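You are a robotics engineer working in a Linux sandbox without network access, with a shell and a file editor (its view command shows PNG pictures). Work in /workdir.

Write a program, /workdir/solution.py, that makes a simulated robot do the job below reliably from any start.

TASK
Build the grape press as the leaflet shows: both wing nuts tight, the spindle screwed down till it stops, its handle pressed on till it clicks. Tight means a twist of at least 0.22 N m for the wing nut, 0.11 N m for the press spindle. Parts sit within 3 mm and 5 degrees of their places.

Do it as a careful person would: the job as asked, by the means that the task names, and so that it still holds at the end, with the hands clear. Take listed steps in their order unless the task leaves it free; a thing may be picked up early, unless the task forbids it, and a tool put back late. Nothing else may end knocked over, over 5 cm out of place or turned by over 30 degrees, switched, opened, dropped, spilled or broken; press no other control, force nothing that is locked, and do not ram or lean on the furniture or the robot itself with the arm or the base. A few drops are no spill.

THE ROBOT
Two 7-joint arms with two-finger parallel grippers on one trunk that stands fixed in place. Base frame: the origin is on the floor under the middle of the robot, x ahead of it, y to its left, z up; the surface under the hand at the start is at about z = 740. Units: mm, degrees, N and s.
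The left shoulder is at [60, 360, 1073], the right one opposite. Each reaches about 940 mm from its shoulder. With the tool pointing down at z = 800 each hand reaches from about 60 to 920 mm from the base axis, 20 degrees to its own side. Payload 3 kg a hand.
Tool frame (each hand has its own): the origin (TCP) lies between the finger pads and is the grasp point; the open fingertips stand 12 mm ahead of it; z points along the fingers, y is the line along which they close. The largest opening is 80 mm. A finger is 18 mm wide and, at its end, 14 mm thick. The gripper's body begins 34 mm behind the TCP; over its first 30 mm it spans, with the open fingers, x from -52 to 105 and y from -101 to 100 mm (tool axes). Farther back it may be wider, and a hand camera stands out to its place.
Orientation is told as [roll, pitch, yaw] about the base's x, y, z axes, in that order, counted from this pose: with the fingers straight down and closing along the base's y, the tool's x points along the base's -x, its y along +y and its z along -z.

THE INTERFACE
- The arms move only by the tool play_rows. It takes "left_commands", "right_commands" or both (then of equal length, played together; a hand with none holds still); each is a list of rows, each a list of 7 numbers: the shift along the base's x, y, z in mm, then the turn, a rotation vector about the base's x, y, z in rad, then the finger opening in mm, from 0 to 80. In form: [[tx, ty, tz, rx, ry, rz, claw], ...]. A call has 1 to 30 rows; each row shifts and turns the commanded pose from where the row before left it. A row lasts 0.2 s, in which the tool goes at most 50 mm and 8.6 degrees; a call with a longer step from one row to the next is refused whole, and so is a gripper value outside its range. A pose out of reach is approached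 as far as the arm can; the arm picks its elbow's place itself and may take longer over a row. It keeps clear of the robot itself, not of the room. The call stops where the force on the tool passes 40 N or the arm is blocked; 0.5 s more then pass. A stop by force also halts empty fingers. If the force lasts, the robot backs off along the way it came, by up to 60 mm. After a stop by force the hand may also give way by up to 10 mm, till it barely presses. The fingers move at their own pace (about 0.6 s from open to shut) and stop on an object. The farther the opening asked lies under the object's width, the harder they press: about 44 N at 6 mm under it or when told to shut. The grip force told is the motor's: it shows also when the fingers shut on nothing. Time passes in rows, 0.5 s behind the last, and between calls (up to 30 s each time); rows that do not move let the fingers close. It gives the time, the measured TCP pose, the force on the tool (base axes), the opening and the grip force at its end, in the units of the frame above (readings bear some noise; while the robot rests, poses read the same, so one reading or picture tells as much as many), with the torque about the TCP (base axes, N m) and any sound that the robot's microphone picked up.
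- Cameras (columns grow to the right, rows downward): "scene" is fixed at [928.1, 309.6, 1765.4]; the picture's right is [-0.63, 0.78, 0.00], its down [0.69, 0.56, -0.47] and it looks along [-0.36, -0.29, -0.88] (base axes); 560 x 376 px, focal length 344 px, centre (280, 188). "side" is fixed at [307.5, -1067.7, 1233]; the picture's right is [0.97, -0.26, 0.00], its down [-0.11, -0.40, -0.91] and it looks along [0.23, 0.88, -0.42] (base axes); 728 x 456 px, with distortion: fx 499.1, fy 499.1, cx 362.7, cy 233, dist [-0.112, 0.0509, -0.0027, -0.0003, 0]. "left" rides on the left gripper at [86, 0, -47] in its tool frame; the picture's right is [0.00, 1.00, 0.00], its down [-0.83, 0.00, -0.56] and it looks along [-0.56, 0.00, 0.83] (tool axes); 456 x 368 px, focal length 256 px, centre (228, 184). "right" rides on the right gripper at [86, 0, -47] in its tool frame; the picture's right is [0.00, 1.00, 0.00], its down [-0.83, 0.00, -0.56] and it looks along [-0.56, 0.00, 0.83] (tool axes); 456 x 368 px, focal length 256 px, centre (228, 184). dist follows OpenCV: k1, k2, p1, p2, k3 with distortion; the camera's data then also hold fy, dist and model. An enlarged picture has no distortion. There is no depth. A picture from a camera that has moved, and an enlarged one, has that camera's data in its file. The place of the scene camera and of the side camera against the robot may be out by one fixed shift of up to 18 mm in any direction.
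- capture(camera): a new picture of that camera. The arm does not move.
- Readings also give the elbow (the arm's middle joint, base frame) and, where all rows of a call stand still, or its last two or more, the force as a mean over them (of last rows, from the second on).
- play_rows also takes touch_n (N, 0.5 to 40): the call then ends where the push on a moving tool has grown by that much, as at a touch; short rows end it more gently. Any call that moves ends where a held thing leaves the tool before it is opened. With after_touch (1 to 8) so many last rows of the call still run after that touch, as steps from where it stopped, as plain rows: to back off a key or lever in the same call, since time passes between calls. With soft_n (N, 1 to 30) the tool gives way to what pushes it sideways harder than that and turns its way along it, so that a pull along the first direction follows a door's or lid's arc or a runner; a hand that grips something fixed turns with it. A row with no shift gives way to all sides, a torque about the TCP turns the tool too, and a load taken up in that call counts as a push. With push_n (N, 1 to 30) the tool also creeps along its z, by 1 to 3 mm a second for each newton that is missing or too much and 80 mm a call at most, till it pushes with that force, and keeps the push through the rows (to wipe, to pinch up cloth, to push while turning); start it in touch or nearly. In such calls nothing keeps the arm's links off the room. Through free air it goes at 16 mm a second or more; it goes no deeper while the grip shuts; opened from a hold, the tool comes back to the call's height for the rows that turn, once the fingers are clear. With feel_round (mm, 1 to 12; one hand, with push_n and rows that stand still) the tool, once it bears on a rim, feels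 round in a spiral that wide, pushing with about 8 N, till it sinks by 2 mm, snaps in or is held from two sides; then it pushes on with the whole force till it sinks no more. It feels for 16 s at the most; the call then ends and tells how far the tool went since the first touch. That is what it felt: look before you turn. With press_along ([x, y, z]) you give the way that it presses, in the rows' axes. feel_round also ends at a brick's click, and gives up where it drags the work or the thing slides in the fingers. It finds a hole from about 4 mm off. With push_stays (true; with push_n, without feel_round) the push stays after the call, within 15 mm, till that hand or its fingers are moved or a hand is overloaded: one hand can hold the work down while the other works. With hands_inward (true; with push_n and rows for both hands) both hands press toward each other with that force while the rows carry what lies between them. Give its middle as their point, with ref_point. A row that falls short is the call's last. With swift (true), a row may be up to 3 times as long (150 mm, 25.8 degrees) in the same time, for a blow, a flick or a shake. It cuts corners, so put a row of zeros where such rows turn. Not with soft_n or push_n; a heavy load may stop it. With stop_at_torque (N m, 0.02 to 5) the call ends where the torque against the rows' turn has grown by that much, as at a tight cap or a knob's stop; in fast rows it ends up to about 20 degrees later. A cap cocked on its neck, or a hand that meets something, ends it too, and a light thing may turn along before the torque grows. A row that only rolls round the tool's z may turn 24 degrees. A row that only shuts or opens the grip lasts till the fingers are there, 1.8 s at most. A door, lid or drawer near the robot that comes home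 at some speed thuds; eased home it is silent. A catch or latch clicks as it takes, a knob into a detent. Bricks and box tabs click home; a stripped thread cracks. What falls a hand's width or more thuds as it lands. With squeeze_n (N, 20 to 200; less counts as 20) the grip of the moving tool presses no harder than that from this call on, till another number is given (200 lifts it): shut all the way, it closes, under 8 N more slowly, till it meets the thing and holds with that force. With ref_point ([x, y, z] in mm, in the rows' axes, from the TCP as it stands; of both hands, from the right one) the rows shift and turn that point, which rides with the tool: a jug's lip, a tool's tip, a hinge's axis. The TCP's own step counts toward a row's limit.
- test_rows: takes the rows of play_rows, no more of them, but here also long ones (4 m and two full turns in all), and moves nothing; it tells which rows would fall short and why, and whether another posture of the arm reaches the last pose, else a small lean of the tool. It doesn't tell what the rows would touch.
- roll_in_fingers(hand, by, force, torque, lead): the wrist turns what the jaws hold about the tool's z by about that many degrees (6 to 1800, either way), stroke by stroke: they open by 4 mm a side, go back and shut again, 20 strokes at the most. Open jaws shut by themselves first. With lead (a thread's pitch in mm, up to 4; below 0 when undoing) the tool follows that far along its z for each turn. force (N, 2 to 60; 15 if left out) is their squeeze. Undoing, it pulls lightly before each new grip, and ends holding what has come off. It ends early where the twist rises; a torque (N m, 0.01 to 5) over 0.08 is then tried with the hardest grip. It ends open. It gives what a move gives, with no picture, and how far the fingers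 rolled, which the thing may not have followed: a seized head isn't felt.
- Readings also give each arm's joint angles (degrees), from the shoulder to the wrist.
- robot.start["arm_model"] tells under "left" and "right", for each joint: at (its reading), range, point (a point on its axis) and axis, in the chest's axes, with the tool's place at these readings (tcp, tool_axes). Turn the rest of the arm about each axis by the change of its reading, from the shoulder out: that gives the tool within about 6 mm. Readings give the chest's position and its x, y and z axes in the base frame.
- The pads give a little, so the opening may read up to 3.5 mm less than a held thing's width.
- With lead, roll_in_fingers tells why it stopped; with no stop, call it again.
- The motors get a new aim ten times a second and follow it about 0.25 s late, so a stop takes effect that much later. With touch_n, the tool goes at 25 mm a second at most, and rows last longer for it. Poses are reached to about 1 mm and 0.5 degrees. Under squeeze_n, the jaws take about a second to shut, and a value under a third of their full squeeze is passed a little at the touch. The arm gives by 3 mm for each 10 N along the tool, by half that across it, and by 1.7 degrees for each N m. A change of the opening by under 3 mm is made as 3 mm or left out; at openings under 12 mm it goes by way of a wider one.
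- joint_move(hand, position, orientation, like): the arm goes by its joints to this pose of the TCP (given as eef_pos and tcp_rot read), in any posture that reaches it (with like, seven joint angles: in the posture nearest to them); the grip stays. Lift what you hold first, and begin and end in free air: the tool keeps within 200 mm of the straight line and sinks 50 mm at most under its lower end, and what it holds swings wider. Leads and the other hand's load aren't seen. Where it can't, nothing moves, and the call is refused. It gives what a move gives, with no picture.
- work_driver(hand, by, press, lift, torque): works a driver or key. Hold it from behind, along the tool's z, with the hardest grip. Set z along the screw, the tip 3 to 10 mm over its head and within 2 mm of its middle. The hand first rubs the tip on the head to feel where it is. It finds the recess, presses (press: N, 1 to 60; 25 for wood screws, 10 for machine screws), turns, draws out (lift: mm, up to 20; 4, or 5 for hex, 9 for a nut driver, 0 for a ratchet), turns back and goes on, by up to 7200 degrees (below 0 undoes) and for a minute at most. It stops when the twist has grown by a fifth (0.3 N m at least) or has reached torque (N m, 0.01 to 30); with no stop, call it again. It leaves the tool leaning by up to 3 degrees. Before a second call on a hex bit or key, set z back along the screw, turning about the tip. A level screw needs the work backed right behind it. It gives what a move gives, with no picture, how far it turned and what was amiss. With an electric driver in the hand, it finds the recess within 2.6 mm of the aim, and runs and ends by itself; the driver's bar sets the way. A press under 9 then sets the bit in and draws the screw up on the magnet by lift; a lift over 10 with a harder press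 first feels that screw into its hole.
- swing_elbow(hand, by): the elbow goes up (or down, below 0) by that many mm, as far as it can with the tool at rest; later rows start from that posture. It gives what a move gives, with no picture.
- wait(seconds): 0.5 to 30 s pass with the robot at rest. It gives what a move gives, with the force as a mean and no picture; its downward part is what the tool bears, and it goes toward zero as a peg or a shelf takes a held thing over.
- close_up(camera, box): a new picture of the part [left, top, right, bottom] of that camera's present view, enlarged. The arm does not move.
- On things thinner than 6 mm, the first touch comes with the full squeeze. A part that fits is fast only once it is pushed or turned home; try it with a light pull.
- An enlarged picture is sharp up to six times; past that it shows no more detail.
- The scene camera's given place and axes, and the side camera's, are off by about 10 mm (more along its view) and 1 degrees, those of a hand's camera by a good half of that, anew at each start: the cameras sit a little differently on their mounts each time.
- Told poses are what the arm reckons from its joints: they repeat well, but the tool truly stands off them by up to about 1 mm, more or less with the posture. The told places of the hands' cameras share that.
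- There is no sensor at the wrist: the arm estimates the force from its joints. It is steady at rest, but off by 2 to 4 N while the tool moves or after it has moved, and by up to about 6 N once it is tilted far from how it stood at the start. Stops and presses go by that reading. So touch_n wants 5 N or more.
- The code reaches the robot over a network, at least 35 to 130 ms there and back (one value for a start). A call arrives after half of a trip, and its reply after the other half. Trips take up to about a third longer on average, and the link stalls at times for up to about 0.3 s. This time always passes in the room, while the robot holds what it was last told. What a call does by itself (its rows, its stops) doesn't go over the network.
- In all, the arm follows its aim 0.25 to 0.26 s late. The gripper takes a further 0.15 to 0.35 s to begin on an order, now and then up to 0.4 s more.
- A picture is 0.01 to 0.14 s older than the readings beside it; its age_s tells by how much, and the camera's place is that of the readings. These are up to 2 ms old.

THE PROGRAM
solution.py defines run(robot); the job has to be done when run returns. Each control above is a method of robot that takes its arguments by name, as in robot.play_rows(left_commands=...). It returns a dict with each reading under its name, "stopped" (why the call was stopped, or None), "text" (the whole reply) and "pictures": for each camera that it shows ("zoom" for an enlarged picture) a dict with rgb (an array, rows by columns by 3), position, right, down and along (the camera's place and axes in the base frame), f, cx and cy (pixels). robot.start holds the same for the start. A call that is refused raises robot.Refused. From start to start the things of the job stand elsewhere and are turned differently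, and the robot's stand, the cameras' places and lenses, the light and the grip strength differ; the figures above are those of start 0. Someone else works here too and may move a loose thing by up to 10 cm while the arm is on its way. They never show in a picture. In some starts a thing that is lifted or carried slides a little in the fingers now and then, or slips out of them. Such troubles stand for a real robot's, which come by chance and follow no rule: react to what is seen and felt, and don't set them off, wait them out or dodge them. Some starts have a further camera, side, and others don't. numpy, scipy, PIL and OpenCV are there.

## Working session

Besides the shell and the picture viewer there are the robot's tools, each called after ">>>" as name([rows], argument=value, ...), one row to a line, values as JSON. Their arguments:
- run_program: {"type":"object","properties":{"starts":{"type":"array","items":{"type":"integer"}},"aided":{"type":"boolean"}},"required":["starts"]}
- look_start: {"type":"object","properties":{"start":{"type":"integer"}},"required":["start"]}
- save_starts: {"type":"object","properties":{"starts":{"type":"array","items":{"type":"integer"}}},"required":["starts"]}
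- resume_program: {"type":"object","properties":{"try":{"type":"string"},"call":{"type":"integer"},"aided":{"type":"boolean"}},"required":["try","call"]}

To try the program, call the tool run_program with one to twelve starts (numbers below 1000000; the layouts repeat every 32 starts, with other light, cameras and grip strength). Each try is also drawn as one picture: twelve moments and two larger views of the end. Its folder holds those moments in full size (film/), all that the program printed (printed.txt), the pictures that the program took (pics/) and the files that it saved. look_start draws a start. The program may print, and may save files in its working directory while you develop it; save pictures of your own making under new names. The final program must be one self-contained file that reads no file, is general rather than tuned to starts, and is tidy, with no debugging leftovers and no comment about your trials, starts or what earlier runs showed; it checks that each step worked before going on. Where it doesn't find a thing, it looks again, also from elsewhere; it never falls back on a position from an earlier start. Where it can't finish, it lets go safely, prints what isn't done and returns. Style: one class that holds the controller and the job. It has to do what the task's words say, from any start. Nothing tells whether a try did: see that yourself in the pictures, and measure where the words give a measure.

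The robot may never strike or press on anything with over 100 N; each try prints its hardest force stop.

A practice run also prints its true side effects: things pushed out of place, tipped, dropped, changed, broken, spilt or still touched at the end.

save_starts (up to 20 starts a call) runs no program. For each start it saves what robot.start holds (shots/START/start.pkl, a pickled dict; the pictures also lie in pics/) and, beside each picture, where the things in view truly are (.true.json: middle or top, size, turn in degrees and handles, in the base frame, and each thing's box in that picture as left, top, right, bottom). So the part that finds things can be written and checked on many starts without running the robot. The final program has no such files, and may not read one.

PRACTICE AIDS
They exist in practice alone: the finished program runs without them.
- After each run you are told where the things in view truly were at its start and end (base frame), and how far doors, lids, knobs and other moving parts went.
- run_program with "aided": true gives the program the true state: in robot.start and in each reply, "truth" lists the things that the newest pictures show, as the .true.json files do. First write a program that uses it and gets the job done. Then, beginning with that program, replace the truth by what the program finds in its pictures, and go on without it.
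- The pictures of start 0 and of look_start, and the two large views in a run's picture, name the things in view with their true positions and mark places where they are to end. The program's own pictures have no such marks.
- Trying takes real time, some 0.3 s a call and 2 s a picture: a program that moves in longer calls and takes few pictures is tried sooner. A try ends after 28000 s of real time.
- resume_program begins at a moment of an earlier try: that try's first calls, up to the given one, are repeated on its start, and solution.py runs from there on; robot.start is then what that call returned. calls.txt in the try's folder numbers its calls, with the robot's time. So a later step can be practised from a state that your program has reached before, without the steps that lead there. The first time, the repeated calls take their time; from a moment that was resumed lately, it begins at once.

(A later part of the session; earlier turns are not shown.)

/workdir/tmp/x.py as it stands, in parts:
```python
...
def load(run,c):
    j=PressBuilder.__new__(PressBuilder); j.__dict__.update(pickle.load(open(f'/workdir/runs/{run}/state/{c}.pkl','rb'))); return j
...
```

View /workdir/runs/030_start63/film.png

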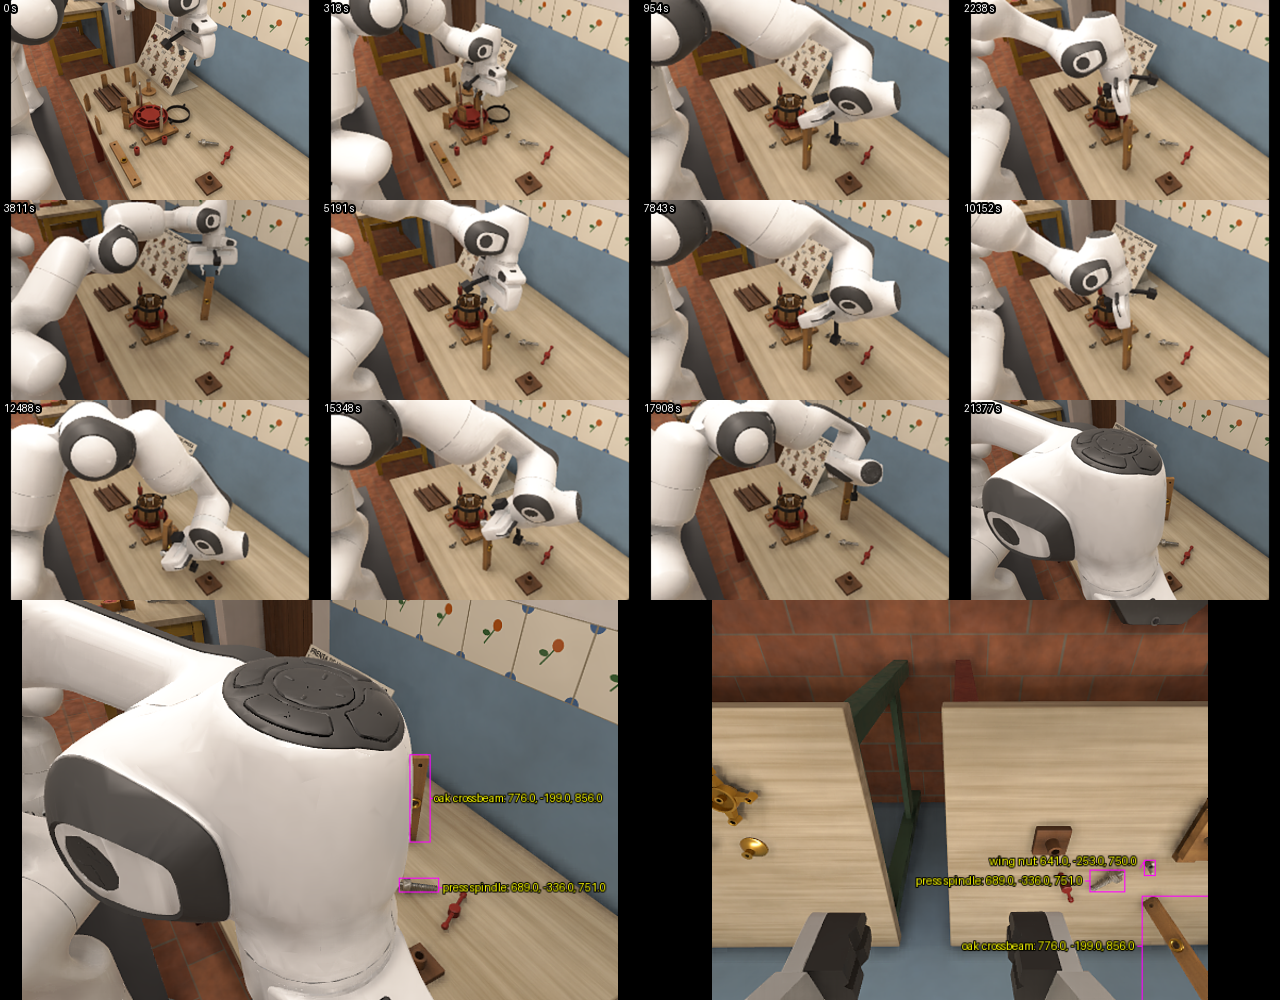

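```bash
cd /workdir; cat src/b_shapes.py; cat src/f_plan.py
```

```text
# The things of the job.  Each has its origin in the middle of its foot and z up.

PAPER, OAK, RED, IRON, BROWN, STEEL, BENCH, ANY = range(8)
BENCH_Z = 740.0
ROD_Y, ROD_STEP, ROD_TOP = 98.0, 114.5, 183.0
PLATEAU_Z, SOCKET_RADIUS, SOCKET_FLOOR = 63.7, 50.0, 42.0
RACK_FLOOR = 12.0


def base_shape():
    pieces = [solid(slab((59.7, 119.8, 16.5), (59.7, 119.8, 34.5)), OAK, 5),
              solid(lathe((72, 34.5), (81, 44), (81, 53)), RED, drawn=False),
              solid(lathe((67.8, 44), (67.8, PLATEAU_Z), sides=8), RED, drawn=False),
              solid(slab((4, 5, 27), (4, 5, 40)) + (-108, 0, 0), RED, drawn=False),
              solid(slab((16, 5, 37), (16, 5, 47)) + (-94, 0, 0), RED, drawn=False),
              outline(lathe((81, 53.3), sides=64), RED, 5), outline(lathe((76.9, 53.3), sides=64), RED, 5),
              outline(lathe((67.8, PLATEAU_Z), sides=8), RED)]
    for side in (-1, 1):
        rod = (0, side * ROD_Y, 0)
        pieces += [solid(slab((84.7, 19.7, 0), (84.7, 19.7, 16.5)) + (0, side * 90, 0), OAK, 5),
                   solid(lathe((8, 34.5), (8, ROD_STEP)) + rod, ANY),
                   solid(lathe((4, ROD_STEP), (4, ROD_TOP - 1.4), (2.8, ROD_TOP)) + rod, ANY, 2)]
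    mouth = slab((8.3, 16.3, PLATEAU_Z))[[0, 1, 3, 2]] + (SOCKET_RADIUS, 0, 0)
    return shape(*pieces, *[outline(carry(turn("z", 22.5 + 45 * k), mouth), RED) for k in range(8)], spacing=4)


def hoop_shape():
    segment = lathe((55.8, 0), (55.8, 16), (60, 0), (60, 16), sides=30).reshape(4, 30, 3)[:, :2].reshape(-1, 3)
    pieces = [solid(carry(turn("z", 12 * k), segment), IRON, drawn=False) for k in range(30)]
    for radius, outward in ((59.9, 1), (55.8, -1)):
        for z, up in ((0.2, -1), (15.8, 1)):
            ring = lathe((radius, z), sides=96)
            edges = [edge_samples(a, b, (0, 0, up), outward * (a + b) * (1, 1, 0), 4)
                     for a, b in zip(ring, np.roll(ring, -1, axis=0))]
            pieces.append(Item(corners=None, paint=IRON, edges=np.vstack(edges)))
    return shape(*pieces, *[solid(slab((4, 11.8, 0.5), (4, 11.8, 15.2)) + (0, side * 70, 0), IRON, 2) for side in (-1, 1)])


def nut_shape():
    wing = [(7, 1.5), (13.7, 4.5), (19.1, 11.2), (19.1, 17.9), (15.1, 21.1), (10.8, 19), (6.5, 11)]
    return shape(solid(lathe((9, 0), (7.5, 12)), STEEL, 1.5), outline(lathe((4.3, 12)), STEEL),
                 *[solid([(side * x, y, z) for x, z in wing for y in (-2, 2)], STEEL, 1.5) for side in (-1, 1)], spacing=2)


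def handle_shape():
    pieces = [solid(lathe((12, 0), (12, 18), (10, 20)), RED, 2)]
    for side in (-1, 1):
        arm = shift(0, 0, 11.7) @ turn("y", 90 * side)
        pieces += [solid(carry(arm, lathe((3.8, 10), (3.8, 42))), RED, 2),
                   solid(carry(arm, lathe((3.8, 42), (7, 45), (7, 52), (3.8, 55))), RED, 2)]
    return shape(*pieces)


def leaflet_shape():
    sheet = carry(turn("y", 29), slab((0.6, 210, 0), (0.6, 210, 300)))
    behind = [(x, y, z) for x, z in ((2, 0), (190, 0), (147, 261)) for y in (-209, 209)]
    return shape(solid(sheet, PAPER, 10), solid(behind, PAPER, drawn=False), spacing=8)


SHAPES = {
    "base": base_shape(),
    "leaflet": leaflet_shape(),
    "rack": shape(solid(slab((98, 63, 0), (98, 63, RACK_FLOOR)), BROWN, 5),
                  *[solid(slab((99, 5, RACK_FLOOR), (99, 5, 27.5)) + (0, y, 0), BROWN, 5) for y in (-53, -27, 27, 53)], spacing=4),
    "stand": shape(solid(slab((34.8, 34.8, 0), (34.8, 34.8, 12.2)), BROWN), solid(lathe((14, 12.2), (14, 39.5)), BROWN, 2),
                   outline(lathe((8.9, 39.5)), BROWN), outline(lathe((7.5, 38)), BROWN, wall=0.5, lift=1.5)),
    "stave": shape(solid(slab((13.6, 5.6, 0), (15, 7, 1.4), (15, 7, 79)), OAK, 2),
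                   solid(slab((15, 3, 79), (15, 3, 90), (12, 1.4, 95)), OAK, 2)),
    "ram": shape(solid(lathe((39, 0), (41, 2), (41, 12), sides=40), OAK), solid(lathe((16, 12), (11, 22)), OAK),
                 solid(lathe((11, 22), (11, 74)), OAK), solid(lathe((12, 74), (12, 82)), STEEL)),
    "hoop": hoop_shape(),
    "sleeve": shape(solid(lathe((10.5, 0), (11.5, 1), (11.5, 35), (10.5, 36)), RED, 2), outline(lathe((5.8, 36)), RED),
                    outline(lathe((4.6, 34.8)), RED, wall=0.5, lift=1.2)),
    "beam": shape(solid(slab((116, 17, 0), (116, 17, 18)), OAK), solid(lathe((13.2, 18), (13.2, 24)), ANY),
                  outline(lathe((8.8, 24)), ANY), *[outline(lathe((4.7, 18)) + (x, 0, 0), ANY) for x in (-ROD_Y, ROD_Y)]),
    "nut": nut_shape(),
    "spindle": shape(solid(lathe((6.7, 0), (6.7, 58)), STEEL, 2), solid(lathe((13.5, 58), (13.5, 74)), STEEL, 2),
                     solid(lathe((5, 74), (5, 86)), STEEL, 2)),
    "handle": handle_shape(),
}
COUNTS = {"stave": 8, "sleeve": 2, "nut": 2}
FIXTURES = ("base", "leaflet", "rack", "stand")


# Grips, and the room that the hand has for them.

ROUND = tuple(range(0, 360, 15))
# For each kind, best first: the spot between the pads, the yaws of the jaws, the width, and the
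# steepest pitch at which the grip serves to mount the part.
GRIPS = {
    "stave": [((0, 0, 68), (0, 180), 14, 23), ((0, 0, 64), (90, 270), 30, -1), ((0, 0, 91), (0, 180), 6, 16),
              *[((0, 0, z), yaws, width, -1) for z in (45, 22, 6) for yaws, width in (((0, 180), 14), ((90, 270), 30))],
              ((0, 0, 86), (90, 270), 30, -1)],
    "ram": [((0, 0, 64), ROUND, 22, 16), ((0, 0, 46), ROUND, 22, -1)],
    "hoop": [((0, 73, 10), (90, 270), 8, 16), ((0, -73, 10), (90, 270), 8, 16),
             *[(carry(turn("z", yaw), (0, 58, 10)), (yaw, yaw + 180), 5, -1) for yaw in (45, 90, 135, 225, 270, 315)]],
    "sleeve": [((0, 0, 32), ROUND, 23, 53), ((0, 0, 20), ROUND, 23, -1)],
    "beam": [((0, 0, 12), (0, 180), 34, 16), ((25, 0, 12), (0, 180), 34, 8), ((-25, 0, 12), (0, 180), 34, 8),
             *[((x, 0, 12), (0, 180), 34, -1) for x in (50, -50, 80, -80)]],
    "nut": [((0, 0, 15), (90, 270), 38, 8), ((0, 0, 9), (0, 180, -25, 25, 155, 205), 18, 8),
            *[((x, 0, 14), (0, 180), 4, -1) for x in (19, -19)], ((0, 0, 12), ROUND, 38, -1)],
    "spindle": [((0, 0, 67), ROUND, 27, 53), ((0, 0, 42), ROUND, 13, -1), ((0, 0, 20), ROUND, 13, -1)],
    "handle": [((0, 0, 12), (0, 180), 24, 0), ((0, 0, 12), (-25, 25, 155, 205), 24, -1),
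               *[((x, 0, 12), (0, 180), width, -1) for x, width in ((27, 8), (-27, 8), (49, 14), (-49, 14))]],
}
# The yaws by which a kind looks the same.
ALIKE = {"ram": ROUND, "sleeve": ROUND, "spindle": ROUND}
MARGINS, CELL, CORNER, CELLS = (3, 6, 12, 21), 1.5, np.array([-200.0, -1100.0]), np.array([1000, 1470])


def box_skin(boxes, spacing):
    points = []
    for low, high in boxes:
        counts = np.ceil((high - low) / spacing).astype(int)
        steps = np.indices(counts + 1).reshape(3, -1).T
        points.append(low + steps[((steps == 0) | (steps == counts)).any(axis=1)] * (high - low) / counts)
    return np.vstack(points)


@cache
def hand_skin(opening):
    """Points on the fingers and on the rest of the hand."""
    boxes = hand_boxes(opening)
    return box_skin(boxes[:6], 4), box_skin(boxes[6:], 8)


def wrist_skin(arm, joints):
    """Points on the underside of the wrist and of the forearm, which bulges to the robot's middle."""
    points, axes = arm_pose(arm, joints)[2:]
    back, inward = -axes[4] * np.sign(axes[4] @ (points[5] - points[3])), axes[5] * -np.sign(arm.axes[5, 1] * arm.shoulder[1])
    balls = np.array([(0, -15, 52), (0, 30, 52), (0, 70, 54), (60, 90, 42), (120, 92, 36), (180, 65, 42), (225, 25, 55), (270, 0, 60)])
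    middles = points[5] + balls[:, :1] * back + balls[:, 1:2] * inward
    return (middles[:, None] + balls[:, 2, None, None] * lathe((1, 0), (0.87, -0.5), (0.5, -0.87), (0, -1), sides=12)).reshape(-1, 3)


def cells_of(points):
    return tuple(np.clip(np.round((points[:, :2] - CORNER) / CELL).astype(int), 0, CELLS - 1).T)


def relief_of(things):
    """For each margin, a map of the heights that keep that far from the things."""
    top = np.zeros(CELLS, np.uint16)
    for thing in things:
        points = carry(thing.frame, SHAPES[thing.kind].skin)
        np.maximum.at(top, cells_of(points), np.uint16(10 * points[:, 2]))
    maps = []
    for inner, margin in zip((0, *MARGINS), MARGINS):
        top = cv2.dilate(top, cv2.getStructuringElement(cv2.MORPH_ELLIPSE, (2 * round((margin - inner) / CELL) + 1,) * 2))
        maps.append(np.maximum(top / np.float32(10) + np.float32(margin / 2), np.float32(BENCH_Z + 1.2)))
    return maps


def headroom(heights, points):
    return (points[:, 2] - heights[cells_of(points)]).min()


def hand_headroom(relief, tool, opening, grade=0):
    """How far the hand stays over a relief, with the margins of a grade from 0 to 2."""
    fingers, body = hand_skin(opening)
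    return min(headroom(relief[grade], carry(tool, fingers)), headroom(relief[grade + 1], carry(tool, body) - (0, 0, 2)))


def lean_of(tool):
    return 180 - tilt_of(tool)


@cache
def all_grips(kind):
    return [Item(frame=tool_frame(spot, yaw, pitch), width=width, pitch=abs(pitch), mounts=abs(pitch) <= steepest, cost=4 * min(rank, 1 + rank / 3))
            for rank, (spot, yaws, width, steepest) in enumerate(GRIPS[kind]) for yaw in yaws for pitch in np.arange(-180, 180, 7.5)]


def hand_passes(frame, kind, grip, opening):
    """Whether the open hand can come straight down to a grip on a thing, and leave it so."""
    points = carry(frame, SHAPES[kind].skin[::2])
    boxes, back = hand_boxes(opening), inverse(frame @ grip)
    return all(box_distance(carry(back, points - (0, 0, rise)), boxes).min() > 0.5 for rise in (8, 20, 35, 55))


def grip_with_room(thing, grip, relief):
    """The grip with an opening that there is room for, raised or off the middle as far as that takes; or None."""
    for spare, off in ((16, 0), (9, 0), (8, 4.5), (8, -4.5)):
        tool = thing.frame @ grip.frame @ shift(off, 0, -2)
        rise = max(0.0, 0.01 - hand_headroom(relief, tool, grip.width + spare))
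        raised = inverse(thing.frame) @ shift(0, 0, rise) @ tool
        spot = carry(inverse(raised), grip.frame[:3, 3])
        if abs(spot[0]) < 7.5 and abs(spot[1]) < 2 and spot[2] < 9.6:
            gaps = box_distance(carry(inverse(raised), SHAPES[thing.kind].skin), hand_boxes(grip.width + 3))
            if gaps[:6].min() > 0 and gaps[6:].min() > 3 and hand_passes(thing.frame, thing.kind, raised, grip.width + spare):
                cost = grip.cost + 0.15 * rise + 0.3 * (16 - spare) + abs(off)
                return Item(**{**vars(grip), "frame": raised, "opening": grip.width + spare, "cost": cost})
    return None


def free_spots(relief, bench, radius):
    """Places on the bench with room for a thing, and how much more room each has."""
    room = cv2.distanceTransform(np.uint8(relief[0] < BENCH_Z + 2), cv2.DIST_L2, 3) * CELL
    spots = np.mgrid[bench[0, 0]:bench[1, 0]:25, bench[0, 1]:bench[1, 1]:25].reshape(2, -1).T
    spare = np.minimum(room[cells_of(spots)], inside_by(bench, spots) - 20) - radius
    return spots[spare > 15], spare[spare > 15]


def tidied(kind, frame):
    """The same pose told in a standard way: parts with like ends have the upper end as their top,
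    and round parts have their x axis level."""
    if kind in ("hoop", "sleeve") and frame[2, 2] < -0.1:
        frame = frame @ nudged(np.eye(4), np.radians([0, 0, 0, 0, 180, 0]), SHAPES[kind].middle)
    if kind in ALIKE:
        level = np.cross(frame[:3, 2], (0, 0, 1) if tilt_of(frame) > 20 else (0, -1, 0))
        frame = frame @ turn("z", heading(level @ frame[:3, :3]))
    return frame


def skin_of(thing):
    return carry(thing.frame, SHAPES[thing.kind].skin)


def neighbours(thing, others, reach):
    """Those of the others that come within a reach of a thing, nearest first."""
    tree = cKDTree(skin_of(thing))
    gaps = [tree.query(skin_of(other), distance_upper_bound=reach)[0].min() for other in others]
    return [others[k] for k in np.argsort(gaps) if gaps[k] < reach and others[k] is not thing]


def catches_on(points, other, margin):
    """Whether points that are lifted straight up come within a margin of a thing that they are now clear of."""
    points = points[~near_to(other, points, margin + 1)]
    return any(near_to(other, points + (0, 0, rise), margin).any() for rise in range(5, 75, 5))


def slides_free(points, slide, others):
    """Whether points slide without going into any of the things."""
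    for other in others:
        clear = points[~near_to(other, points, -0.5)]
        if any(near_to(other, clear + share * slide, -1.0).any() for share in (0.15, 0.4, 0.7, 1.0)):
            return False
    return True


def ways_out(thing, fixed, loose):
    """Level slides, shortest first, after which a thing can be lifted clear of all that hangs over it."""
    points, near = skin_of(thing)[::2], neighbours(thing, fixed, 60)
    if not any(catches_on(points, other, 2.5) for other in near):
        return [np.zeros(3)]
    others = near + neighbours(thing, loose, 60)
    slides = (length * turn("z", yaw)[:3, 0] for length in (8, 16, 28, 44, 64) for yaw in range(0, 360, 30))
    return list(islice((slide for slide in slides if not any(catches_on(points + slide, other, 4) for other in near)
                        and slides_free(points, slide, others)), 4))


def touches_on(thing):
    """Frames in which the shut fingertips bear on the top of a thing, near its middle first."""
    points, middle = skin_of(thing), carry(thing.frame, probes_of(thing.kind).inner.mean(axis=0))
    tops = points[points[:, 2] > points[:, 2].max() - 15]
    spots = tops[np.unique(np.round((tops - middle)[:, :2] / 9), axis=0, return_index=True)[1]]
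    for spot, yaw in product(sorted(spots, key=lambda spot: np.linalg.norm((spot - middle)[:2])), range(0, 360, 30)):
        aside = np.abs(carry(inverse(tool_frame(spot, yaw)), tops)[:, :2]) - (9, 14.5)
        under, well_under = (tops[aside.max(axis=1) < -inset, 2].max(initial=0) for inset in (-2, 4))
        if well_under > under - 1:
            yield tool_frame((*spot[:2], under + 11.8), yaw)


# The steps of the leaflet.  For each kind: its places on the base, the thing that it is laid to, how high
# over its place it first meets the press, and how high the straight way down ends.
BEAM_Z = ROD_STEP + 36
RAM_TOP = PLATEAU_Z + 83
STEPS = {
    "stave": Item(places=[turn("z", 22.5 + 45 * k) @ shift(SOCKET_RADIUS, 0, SOCKET_FLOOR) @ turn("z", 90) for k in range(8)],
                  guide="base", entry=PLATEAU_Z - SOCKET_FLOOR, stop=0),
    "ram": Item(places=[shift(0, 0, PLATEAU_Z)], guide="base", entry=SOCKET_FLOOR + 95 - PLATEAU_Z, stop=0),
    "hoop": Item(places=[shift(0, 0, SOCKET_FLOOR + 79) @ turn("z", 90)], guide="base", entry=16, stop=0),
    "sleeve": Item(places=[shift(0, y, ROD_STEP) for y in (-ROD_Y, ROD_Y)], guide="base", entry=ROD_TOP - ROD_STEP, stop=6.5),
    "beam": Item(places=[shift(0, 0, BEAM_Z) @ turn("z", 90)], guide="base", entry=ROD_TOP - BEAM_Z, stop=0),
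    "nut": Item(places=[shift(0, y, BEAM_Z + 18) for y in (-ROD_Y, ROD_Y)], guide="base", entry=ROD_TOP - BEAM_Z - 18, stop=8),
    "spindle": Item(places=[shift(0, 0, RAM_TOP)], guide="beam", entry=BEAM_Z + 24 - RAM_TOP, stop=16.3),
    "handle": Item(places=[shift(0, 0, RAM_TOP + 74) @ turn("z", 90)], guide="beam", entry=12, stop=1.5),
}
# A thread is started by this turn in the grip that brought the part.
FIRST_STROKE = 50
# For the parts that are screwed: the height, width and opening of the grip, the thread's pitch, the turn
# of a stroke, and the twist (N m) to end with.
THREADS = {"nut": Item(spot=16, width=18, opening=47, pitch=1.3, stroke=180, torque=0.55),
           "spindle": Item(spot=67, width=27, opening=38, pitch=4.0, stroke=270, torque=0.25)}
# The parts that are driven home once they are put on.
DRIVEN = (*THREADS, "handle")


def sits(kind, frame, place, rise=0.0):
    """Whether a part sits on its place, or over it by up to a rise."""
    local = inverse(place) @ tidied(kind, frame)
    yaw = wrap(heading(local[:, 0]), 180) * (kind in ("stave", "hoop", "beam"))
    return np.hypot(*local[:2, 3]) < 2.8 and -2.8 < local[2, 3] < rise + 2.8 and max(tilt_of(local), abs(yaw)) < 5
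```

```bash
cd /workdir; cat src/d_detect.py; ls shots | tr '\n' ' '; cat tmp/k.py; ls runs/030_start63/kept | head -60 | tr '\n' ' '
```

```text
# Finding things.  For each kind of surface the views vote on a grid of cells; shapes are then
# searched for in the grid and proven by their edges.


# The least score that proves a thing of each kind.
PROOF = {"rack": 0.28, "stand": 0.33, "stave": 0.42, "ram": 0.38, "hoop": 0.38, "sleeve": 0.28,
         "beam": 0.33, "nut": 0.42, "spindle": 0.28, "handle": 0.38}


def paint_map(view, paint, things, bench):
    """At low resolution: how much each pixel looks like the paint (0 to 255), up to which height over the
    bench known things fill it (255 where it tells nothing), and the weight of its vote under that height."""
    scale = min(1.0, 260 / view.f)
    tone = tones(smoothed(cv2.resize(view.rgb, None, fx=scale, fy=scale, interpolation=cv2.INTER_AREA), 0.6)) - view.bench
    like = paint_likeness(paint, tone)
    if paint == STEEL:
        dark = cv2.morphologyEx(tone[..., 0].copy(), cv2.MORPH_BLACKHAT, np.ones((19, 19)))
        like *= np.maximum(0.4 * ramp(dark, 0.2, 0.4), steel_sheen(tone))
    ceiling = np.zeros(like.shape, np.uint8)
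    if paint not in (OAK, PAPER, BENCH):
        coarse = np.mgrid[2:like.shape[1]:4, 2:like.shape[0]:4].T / scale
        beyond = inside_by(bench, on_level(view, coarse.reshape(-1, 2), BENCH_Z)) < 0
        ceiling = cv2.resize(np.uint8(255 * beyond).reshape(coarse.shape[:2]), like.shape[::-1], interpolation=cv2.INTER_NEAREST)
    outlines, filled = [], np.zeros_like(ceiling)
    for body, frame in [*things, *view.screens]:
        for piece in body.solids:
            corners = carry(frame, piece.corners)
            pixels, depth = project(view, corners)
            alike = piece.paint in (paint, ANY, PAPER) or paint == BROWN or (paint, piece.paint) == (STEEL, IRON)
            if depth.min() > 5:
                outlines.append((255 if alike else min(int(corners[:, 2].max() - BENCH_Z) + 3, 254), pixels))
    for height, pixels in sorted(outlines, key=lambda entry: entry[0]):
        hull = cv2.convexHull(np.round((pixels + 0.5) * scale - 0.5).astype(np.int32))
        cv2.fillConvexPoly(filled, hull, height)
        cv2.polylines(filled, [hull], True, height, 3)
    ceiling = np.maximum(ceiling, filled)
    like = np.uint8(255 * like * (ceiling < 255))
    return np.dstack([like, ceiling, np.maximum(like, np.where(ceiling < 255, np.uint8(70), np.uint8(15)))]), scale


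def paint_grid(views, paint, things, bench, low, high, pitch):
    """For the cells of a box, the share of the views in which they look like the paint."""
    size = np.maximum(np.ceil((np.subtract(high, low)) / pitch), 1).astype(int)
    origin = np.add(low, pitch / 2)
    votes, voters = np.zeros((2, *size[::-1]), np.uint16)
    for view in views:
        picture, scale = paint_map(view, paint, things, bench)
        lens = np.eye(3)
        lens[:2] = np.c_[np.eye(2) * view.f, view.centre + 0.5] * scale - [(0, 0, 0.5)] * 2
        to_pixels = lens @ (inverse(view.frame) @ shift(origin) @ np.diag([pitch, pitch, pitch, 1]))[:3]
        for level in range(size[2]):
            plane = np.c_[to_pixels[:, :2], to_pixels[:, 3] + level * to_pixels[:, 2]]
            like, ceiling, weight = cv2.split(cv2.warpPerspective(picture, plane, size[:2], borderValue=(0, 255, 0),
                                                                  flags=cv2.INTER_NEAREST | cv2.WARP_INVERSE_MAP))
            height = int(np.clip(origin[2] + level * pitch - BENCH_Z, 0, 254))
            votes[level] += like
            voters[level] += cv2.max(weight, cv2.inRange(ceiling, 0, height))
    return Item(cells=votes / (voters + np.float32(255)), origin=origin, pitch=pitch)


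def grid_values(grid, points):
    cells = (points - grid.origin) / grid.pitch
    return ndimage.map_coordinates(grid.cells, np.moveaxis(cells, -1, 0)[::-1], order=1, mode="grid-constant")


def bench_top(views, base):
    """The lowest and the highest corner (x, y) of the bench top that the base stands on."""
    low = base[:3, 3] - (500, 800, 3)
    grid = paint_grid(views, BENCH, [], None, low, low + (1100, 1600, 6), 6)
    gain, spans = grid.cells[0].T - 0.5, [slice(None), slice(None)]
    for axis in (0, 1, 0, 1):
        total = np.cumsum(gain[:, spans[1]].sum(axis=1) if axis == 0 else gain[spans[0]].sum(axis=0))
        middle = int((base[axis, 3] - low[axis]) / grid.pitch)
        spans[axis] = slice(total[:middle].argmin() + 1, middle + total[middle:].argmax() + 1)
    return low[:2] + grid.pitch * np.array([[span.start for span in spans], [span.stop for span in spans]])


def find_leaflet(views, base):
    """The leaflet as a list of one or none, from the front of its paper-coloured footprint."""
    low = base[:3, 3] - (0, 800, 0)
    grid = paint_grid(views, PAPER, [(SHAPES["base"], base)], None, low, low + (560, 1600, 4), 4)
    y, x = np.mgrid[-60:61, -60:61] * 4.0
    best, found = 0.35, []
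    for yaw in range(-40, 41):
        local = carry(turn("z", -yaw), np.dstack([x, y, 0 * x]))
        inside = np.minimum(local[..., 0], 210 - np.abs(local[..., 1]))
        kernel = np.sign(inside) * (np.abs(inside) < 18) * (local[..., 0] < 70)
        scores = cv2.filter2D(grid.cells[0], -1, kernel / (kernel > 0).sum(), borderType=cv2.BORDER_REPLICATE)
        _, score, _, cell = cv2.minMaxLoc(scores)
        if score > best:
            frame = shift(*(grid.origin[:2] + 4 * np.array(cell)), BENCH_Z) @ turn("z", yaw)
            best, found = score, [Item(kind="leaflet", frame=frame, resting=True, score=score)]
    return found


def inside_by(bench, points):
    """How far points lie inside the bench top's edges."""
    inside = np.minimum(points[..., :2] - bench[0], bench[1] - points[..., :2])
    return np.minimum(inside[..., 0], inside[..., 1])


@cache
def probes_of(kind):
    """Points in a shape and in a shell round it, and the normals of the sides and the frames that it can rest in."""
    body, dice = SHAPES[kind], np.random.default_rng(0)
    width = np.clip(body.radius / 6, 7, 30)
    points = dice.uniform(body.corners.min(0) - width, body.corners.max(0) + width, (12000, 3))
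    depth = np.concatenate([depth_in(body, part) for part in np.array_split(points, 12)])
    inner, shell = points[depth > 0], points[(depth > -width) & (depth < -0.4 * width)]
    planes = np.unique(np.round(ConvexHull(body.corners).equations, 4) + 0.0, axis=0)
    heights = -(planes[:, :3] @ inner.mean(0) + planes[:, 3])
    feet = inner.mean(0) + planes[:, :3] * heights[:, None]
    soles, rests = planes[(feet @ planes[:, :3].T + planes[:, 3]).max(axis=1) < 0.03], {}
    for plane in soles:
        rest = shift(0, 0, -plane[3]) @ spin(Rotation.align_vectors([(0, 0, -1)], [plane[:3]])[0].as_rotvec())
        rests.setdefault((round(tilt_of(rest) / 8), round(np.ptp(carry(rest, body.corners)[:, 2]) / 2)), rest)
    return Item(inner=inner[:70], shell=shell[:90], soles=soles[:, :3], rests=[np.eye(4)] if kind in FIXTURES else list(rests.values()))


def search_grid(grid, kind, seeds, rest):
    """Up to three unlike frames of a shape through some seeds that fill the grid well, with their scores.
    With a rest, the shape lies so on the bench; without, anyhow."""
    body, probes, dice = SHAPES[kind], probes_of(kind), np.random.default_rng(1)
    if rest is None:
        turns = Rotation.from_quat(dice.normal(size=(1200, 4)))
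    else:
        turns = Rotation.from_euler("z", dice.uniform(0, 2 * np.pi, 1200 if kind in FIXTURES else 400)) * Rotation.from_matrix(rest[:3, :3])
    places = dice.choice(seeds, len(turns)) - turns.apply(dice.choice(probes.inner, len(turns)) - body.middle)
    if rest is not None:
        places[:, 2] = BENCH_Z + carry(rest, body.middle)[2]
    points = np.vstack([probes.inner, probes.shell]) - body.middle
    weights = np.r_[np.full(len(probes.inner), 1 / len(probes.inner)), np.full(len(probes.shell), -0.7 / len(probes.shell))]

    def score():
        spots = points @ turns.as_matrix().transpose(0, 2, 1) + places[:, None]
        return grid_values(grid, spots) @ weights - 0.03 * np.maximum(BENCH_Z - spots[:, :len(probes.inner), 2].min(axis=1), 0)

    best = np.argsort(-score())[:16 if rest is None else 6]
    for spread in (1.0, 0.8, 0.6, 0.4, 0.3, 0.2, 0.1):
        change = spread * dice.normal(size=(len(best), 14, 6)) * (1 if rest is None else (1, 1, 0, 0, 0, 1))
        change[:, 0] = 0
        change, parents = change.reshape(-1, 6), np.repeat(best, 14)
        places, turns = places[parents] + 1.6 * grid.pitch * change[:, :3], Rotation.from_rotvec(0.25 * change[:, 3:]) * turns[parents]
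        scores = score()
        best = scores.reshape(-1, 14).argmax(axis=1) + 14 * np.arange(len(best))
    results = []
    for k in sorted(best, key=lambda k: -scores[k]):
        frame = shift(places[k]) @ spin(turns[k].as_rotvec()) @ shift(-body.middle)
        if all(depth_in(body, carry(inverse(other) @ frame, probes.inner)).min() < -1.3 * grid.pitch for other, _ in results):
            results.append((frame, scores[k]))
    return results[:3]


def best_views(views, points, count):
    """The views that show some points most finely."""
    def fineness(view):
        pixels, depths = project(view, points)
        return np.mean(view.f / depths * (in_picture(view, pixels) & unhidden(view, points, view.screens)))
    ranks = [fineness(view) for view in views]
    return [views[k] for k in np.argsort(ranks)[::-1][:count] if ranks[k] > 0]


def placed(things, but=None):
    return [(SHAPES[thing.kind], thing.frame) for thing in things if thing is not but]


def middle_of(thing):
    return carry(thing.frame, SHAPES[thing.kind].middle)


def near_to(thing, points, margin):
    """Which points lie in a thing or within a margin of it."""
    body = SHAPES[thing.kind]
    near = (points - middle_of(thing)) ** 2 @ np.ones(3) < (body.radius + margin) ** 2
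    for part in np.array_split(np.flatnonzero(near), near.sum() // 2000 + 1):
        near[part] = depth_in(body, carry(inverse(thing.frame), points[part])) > -margin
    return near


def prove(views, thing, reach, others, most=500):
    """The thing fitted to the edges of the views, with a score for how well they bear it out."""
    body, free = SHAPES[thing.kind], not thing.resting
    swivel = np.clip(35 * reach / body.radius, 1, 14)
    found = fit(views, body, thing.frame, freedom(reach / 2, reach / 2 * free, swivel, swivel * free), reach, others, most=most)
    return Item(kind=thing.kind, frame=found.frame, resting=thing.resting, score=found.score * min(1.0, found.length / body.radius / 6))


def merit(thing):
    """The score, with credit for a plain rest and for explaining much."""
    return thing.score + 0.06 * thing.resting + 0.1 * np.log(SHAPES[thing.kind].radius)


def settled(thing):
    """The thing as it would rest on the bench, on the side that faces it most."""
    soles = probes_of(thing.kind).soles @ thing.frame[:3, :3].T
    frame = nudged(thing.frame, np.r_[0, 0, 0, np.cross(soles[soles[:, 2].argmin()], (0, 0, -1))], middle_of(thing))
    return Item(kind=thing.kind, frame=shift(0, 0, BENCH_Z - carry(frame, SHAPES[thing.kind].corners)[:, 2].min()) @ frame, resting=True)


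def lookalikes(thing):
    """Other ways in which a thing could lie and look nearly the same."""
    def about(axis, height, angle=180):
        return shift(0, 0, height) @ turn(axis, angle) @ shift(0, 0, -height)

    changes = {"stave": [about("y", height) for height in (47.5, 39.5, 55.5)],
               "beam": [about("x", 9), *[shift(step) for step in (-14, -7, 7, 14)]],
               "nut": [turn("z", yaw) for yaw in range(30, 180, 30)],
               "spindle": [*[shift(0, 0, step) for step in (-6, -3, 3, 6)], *[about("y", -57, angle) for angle in (-10, -5, 5, 10)]],
               "handle": [about("x", 11.7)]}.get(thing.kind, [])
    others = [Item(kind=thing.kind, frame=thing.frame @ change, resting=False) for change in changes]
    if thing.resting:
        propped = [Item(kind=thing.kind, frame=shift(0, 0, RACK_FLOOR * (thing.kind == "stave")) @ other.frame, resting=False)
                   for other in [thing, *others[:1]]]
        return [settled(other) for other in others] + propped
    rest = settled(thing)
    return others + [rest] * bool(gap_between(rest.frame, thing.frame) < 8)


def guesses_at(grid, kinds, seeds):
    """Likely things through the seeds, best first."""
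    guesses = [Item(kind=kind, frame=frame, resting=rest is not None, score=score) for kind in kinds
               for rest in [*probes_of(kind).rests, *[None] * (kind not in FIXTURES)]
               for frame, score in search_grid(grid, kind, seeds, rest)]
    guesses.sort(key=lambda guess: -merit(guess) - 0.1 * (tilt_of(guess.frame) < 1))
    return [guess for guess in guesses if guess.score > max(0.15, 0.6 * guesses[0].score)][:10]


def identify(views, grid, kinds, seeds, others, strictness):
    """The thing that explains some seeds of the grid best, or None."""
    proofs = []
    for guess in guesses_at(grid, kinds, seeds):
        near = best_views(views, carry(guess.frame, probes_of(guess.kind).inner[:12]), 8)
        proofs.append((prove(near[::2], guess, 2.2 * grid.pitch, others, 120), near))
        if len(proofs) > 3 and max(proof.score for proof, _ in proofs) < 0.1:
            break
    proofs = sorted((entry for entry in proofs if entry[0].score > 0.15), key=lambda entry: -merit(entry[0]))[:3]
    proofs = [prove(near, thing, 4, others, 250) for proof, near in proofs for thing in [proof, *lookalikes(proof)]]
    return max((proof for proof in proofs if proof.score > strictness * PROOF[proof.kind]), key=merit, default=None)


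def find_things(views, wanted, known, bench, low, high, strictness=1.0):
    """Looks for the wanted kinds (a list, with repeats) in a box that holds the known things too."""
    found, wanted, pitch = [], list(wanted), 3
    for paint in sorted({SHAPES[kind].solids[0].paint for kind in wanted}):
        grid = paint_grid(views, paint, placed(known + found), bench, low, high, pitch)
        cells = np.argwhere(grid.cells > 0.2)
        points = grid.origin + pitch * cells[:, ::-1]
        for thing in known + found:
            grid.cells[tuple(cells[near_to(thing, points, 2)].T)] = 0
        seeds = (ndimage.uniform_filter(grid.cells, 3) - 0.25 * ndimage.uniform_filter(grid.cells, 15))[tuple(cells.T)]
        misses = 0
        while misses < 12 and seeds.max(initial=0) > 0.2:
            kinds = sorted({kind for kind in wanted if SHAPES[kind].solids[0].paint == paint})
            if not kinds:
                break
            seed = points[seeds.argmax()]
            around = np.linalg.norm(points - seed, axis=1) < 1.5 * pitch
            thing = identify(views, grid, kinds, points[around & (seeds > 0.5 * seeds.max())], placed(known + found), strictness)
            seeds[np.linalg.norm(points - seed, axis=1) < 7 * pitch] = 0
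            if thing:
                found.append(thing)
                wanted.remove(thing.kind)
                grid.cells[tuple(cells[near_to(thing, points, 4)].T)] = 0
                seeds[near_to(thing, points, 14)] = 0
            else:
                misses += 1
    return found
0 1 10 11 12 13 14 15 16 17 18 19 2 20 21 22 23 24 25 26 27 28 29 3 30 31 4 5 6 7 8 9 """k.py run call_name ... : overlays of kept views"""
from loadS import *
import glob
ims=[]; run=sys.argv[1]
for a in sys.argv[2:]:
    if '_start' in a: run=a; continue
    for f in sorted(glob.glob(f'/workdir/runs/{run}/kept/{a}_*.pkl' if a.isdigit() else f'/workdir/runs/{run}/kept/{a}.pkl')):
        views,more,things=pickle.load(open(f,'rb'))
        for v in views:
            sc=456/v.size[0]*float(os.environ.get('S',1))
            if more:
                t,seen=more[:2]
                im=overlay(v,[(SHAPES[t.kind],seen.frame)],[],sc) if not os.environ.get('RAW') else overlay(v,[],[],sc)
            else: im=overlay(v,placed(things),[],sc)
            cv2.putText(im,f.split('/')[-1][:-4],(3,15),0,.5,(255,255,255),1); ims.append(im)
c=int(os.environ.get('C',3))
while len(ims)%c and len(ims)>c: ims.append(ims[0]*0)
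cv2.imwrite('/workdir/tmp/m.png',np.vstack([np.hstack(ims[i:i+c]) for i in range(0,len(ims),c)]))
10003_hold.pkl 1000_hold.pkl 10010_hold.pkl 10017_confirm.pkl 10032_inspect.pkl 10035_confirm.pkl 10040_hold.pkl 10044_hold.pkl 10050_confirm.pkl 10068_inspect.pkl 1006_confirm.pkl 10072_confirm.pkl 10077_hold.pkl 10084_hold.pkl 10091_confirm.pkl 10103_inspect.pkl 10109_confirm.pkl 10114_hold.pkl 10118_hold.pkl 10124_confirm.pkl 10139_inspect.pkl 10143_confirm.pkl 10148_hold.pkl 10155_hold.pkl 10162_confirm.pkl 10177_inspect.pkl 10180_confirm.pkl 10185_hold.pkl 10189_hold.pkl 10196_confirm.pkl 10215_inspect.pkl 10219_confirm.pkl 1021_inspect.pkl 10224_hold.pkl 10231_hold.pkl 10238_confirm.pkl 1024_confirm.pkl 10253_inspect.pkl 10256_confirm.pkl 10261_hold.pkl 10265_hold.pkl 10272_confirm.pkl 10291_inspect.pkl 10296_confirm.pkl 1029_hold.pkl 10301_hold.pkl 10308_hold.pkl 10315_confirm.pkl 10330_inspect.pkl 10333_confirm.pkl 10338_hold.pkl 1033_hold.pkl 10342_hold.pkl 10348_confirm.pkl 10366_inspect.pkl 10373_confirm.pkl 10378_hold.pkl 10385_hold.pkl 10392_confirm.pkl 1039_confirm.pkl 
```

```bash
cd /workdir/tmp; S=1.4 RAW=1 C=3 python k.py 030_start63 535 540 545 550; python - <<'E'
import json,glob
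for f in sorted(glob.glob('/workdir/shots/31/pics/*.true.json'))[:1]+sorted(glob.glob('/workdir/shots/31/*.true.json'))[:1]:
    d=json.load(open(f))
    for t in (d if isinstance(d,list) else d.get('things',d)):
        if 'beam' in str(t.get('name')): print(t)
E
for i in $(seq 0 31); do python - <<E
import json,glob
fs=sorted(glob.glob('/workdir/shots/$i/**/*.true.json',recursive=True))
for f in fs:
    d=json.load(open(f))
    ts=[t for t in (d if isinstance(d,list) else d.get('things',d)) if 'beam' in str(t.get('name'))]
    if ts: print($i,{k:v for k,v in ts[0].items() if k not in('box','name')}); break
E
done
```

```text
{'name': 'oak crossbeam', 'centre': [340.0, -249.0, 752.0], 'size': [232.0, 34.0, 24.0], 'yaw': -89.0, 'tilt': 0, 'foot_top_z': [740.0, 764.0]}
0 {'centre': [448.0, -314.0, 752.0], 'size': [232.0, 34.0, 24.0], 'yaw': -82.0, 'tilt': 0, 'foot_top_z': [740.0, 764.0]}
1 {'centre': [357.0, -155.0, 752.0], 'size': [232.0, 34.0, 24.0], 'yaw': -86.0, 'tilt': 0, 'foot_top_z': [740.0, 764.0]}
2 {'centre': [536.0, -238.0, 752.0], 'size': [232.0, 34.0, 24.0], 'yaw': -82.0, 'tilt': 0, 'foot_top_z': [740.0, 764.0]}
3 {'centre': [539.0, -158.0, 752.0], 'size': [232.0, 34.0, 24.0], 'yaw': -93.0, 'tilt': 0, 'foot_top_z': [740.0, 764.0]}
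4 {'centre': [522.0, -266.0, 752.0], 'size': [232.0, 34.0, 24.0], 'yaw': -114.0, 'tilt': 0, 'foot_top_z': [740.0, 764.0]}
5 {'centre': [512.0, -320.0, 752.0], 'size': [232.0, 34.0, 24.0], 'yaw': -90.0, 'tilt': 0, 'foot_top_z': [740.0, 764.0]}
6 {'centre': [262.0, -270.0, 752.0], 'size': [232.0, 34.0, 24.0], 'yaw': -90.0, 'tilt': 0, 'foot_top_z': [740.0, 764.0]}
7 {'centre': [410.0, -168.0, 752.0], 'size': [232.0, 34.0, 24.0], 'yaw': -101.0, 'tilt': 0, 'foot_top_z': [740.0, 764.0]}
8 {'centre': [355.0, -313.0, 752.0], 'size': [232.0, 34.0, 24.0], 'yaw': 80.0, 'tilt': 0, 'foot_top_z': [740.0, 764.0]}
9 {'centre': [455.0, -306.0, 752.0], 'size': [232.0, 34.0, 24.0], 'yaw': 78.0, 'tilt': 0, 'foot_top_z': [740.0, 764.0]}
10 {'centre': [431.0, 28.0, 752.0], 'size': [232.0, 34.0, 24.0], 'yaw': 91.0, 'tilt': 0, 'foot_top_z': [740.0, 764.0]}
11 {'centre': [326.0, -169.0, 752.0], 'size': [232.0, 34.0, 24.0], 'yaw': -98.0, 'tilt': 0, 'foot_top_z': [740.0, 764.0]}
12 {'centre': [382.0, -381.0, 752.0], 'size': [232.0, 34.0, 24.0], 'yaw': -91.0, 'tilt': 0, 'foot_top_z': [740.0, 764.0]}
13 {'centre': [413.0, -236.0, 752.0], 'size': [232.0, 34.0, 24.0], 'yaw': 107.0, 'tilt': 0, 'foot_top_z': [740.0, 764.0]}
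14 {'centre': [438.0, -319.0, 752.0], 'size': [232.0, 34.0, 24.0], 'yaw': -93.0, 'tilt': 0, 'foot_top_z': [740.0, 764.0]}
15 {'centre': [410.0, -210.0, 752.0], 'size': [232.0, 34.0, 24.0], 'yaw': 88.0, 'tilt': 0, 'foot_top_z': [740.0, 764.0]}
16 {'centre': [446.0, -286.0, 752.0], 'size': [232.0, 34.0, 24.0], 'yaw': -95.0, 'tilt': 0, 'foot_top_z': [740.0, 764.0]}
17 {'centre': [258.0, -139.0, 752.0], 'size': [232.0, 34.0, 24.0], 'yaw': -85.0, 'tilt': 0, 'foot_top_z': [740.0, 764.0]}
18 {'centre': [359.0, -368.0, 752.0], 'size': [232.0, 34.0, 24.0], 'yaw': -87.0, 'tilt': 0, 'foot_top_z': [740.0, 764.0]}
19 {'centre': [350.0, -326.0, 752.0], 'size': [232.0, 34.0, 24.0], 'yaw': 79.0, 'tilt': 0, 'foot_top_z': [740.0, 764.0]}
20 {'centre': [434.0, -250.0, 752.0], 'size': [232.0, 34.0, 24.0], 'yaw': -92.0, 'tilt': 0, 'foot_top_z': [740.0, 764.0]}
21 {'centre': [394.0, -76.0, 752.0], 'size': [232.0, 34.0, 24.0], 'yaw': -95.0, 'tilt': 0, 'foot_top_z': [740.0, 764.0]}
22 {'centre': [481.0, -222.0, 752.0], 'size': [232.0, 34.0, 24.0], 'yaw': -110.0, 'tilt': 0, 'foot_top_z': [740.0, 764.0]}
23 {'centre': [530.0, -47.0, 752.0], 'size': [232.0, 34.0, 24.0], 'yaw': 179.0, 'tilt': 0, 'foot_top_z': [740.0, 764.0]}
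24 {'centre': [395.0, -317.0, 752.0], 'size': [232.0, 34.0, 24.0], 'yaw': -109.0, 'tilt': 0, 'foot_top_z': [740.0, 764.0]}
25 {'centre': [475.0, -349.0, 752.0], 'size': [232.0, 34.0, 24.0], 'yaw': 62.0, 'tilt': 0, 'foot_top_z': [740.0, 764.0]}
26 {'centre': [424.0, -347.0, 752.0], 'size': [232.0, 34.0, 24.0], 'yaw': -97.0, 'tilt': 0, 'foot_top_z': [740.0, 764.0]}
27 {'centre': [429.0, -160.0, 752.0], 'size': [232.0, 34.0, 24.0], 'yaw': 96.0, 'tilt': 0, 'foot_top_z': [740.0, 764.0]}
28 {'centre': [468.0, -270.0, 752.0], 'size': [232.0, 34.0, 24.0], 'yaw': -94.0, 'tilt': 0, 'foot_top_z': [740.0, 764.0]}
29 {'centre': [496.0, -74.0, 752.0], 'size': [232.0, 34.0, 24.0], 'yaw': -111.0, 'tilt': 0, 'foot_top_z': [740.0, 764.0]}
30 {'centre': [456.0, -250.0, 752.0], 'size': [232.0, 34.0, 24.0], 'yaw': -88.0, 'tilt': 0, 'foot_top_z': [740.0, 764.0]}
31 {'centre': [340.0, -249.0, 752.0], 'size': [232.0, 34.0, 24.0], 'yaw': -89.0, 'tilt': 0, 'foot_top_z': [740.0, 764.0]}
```

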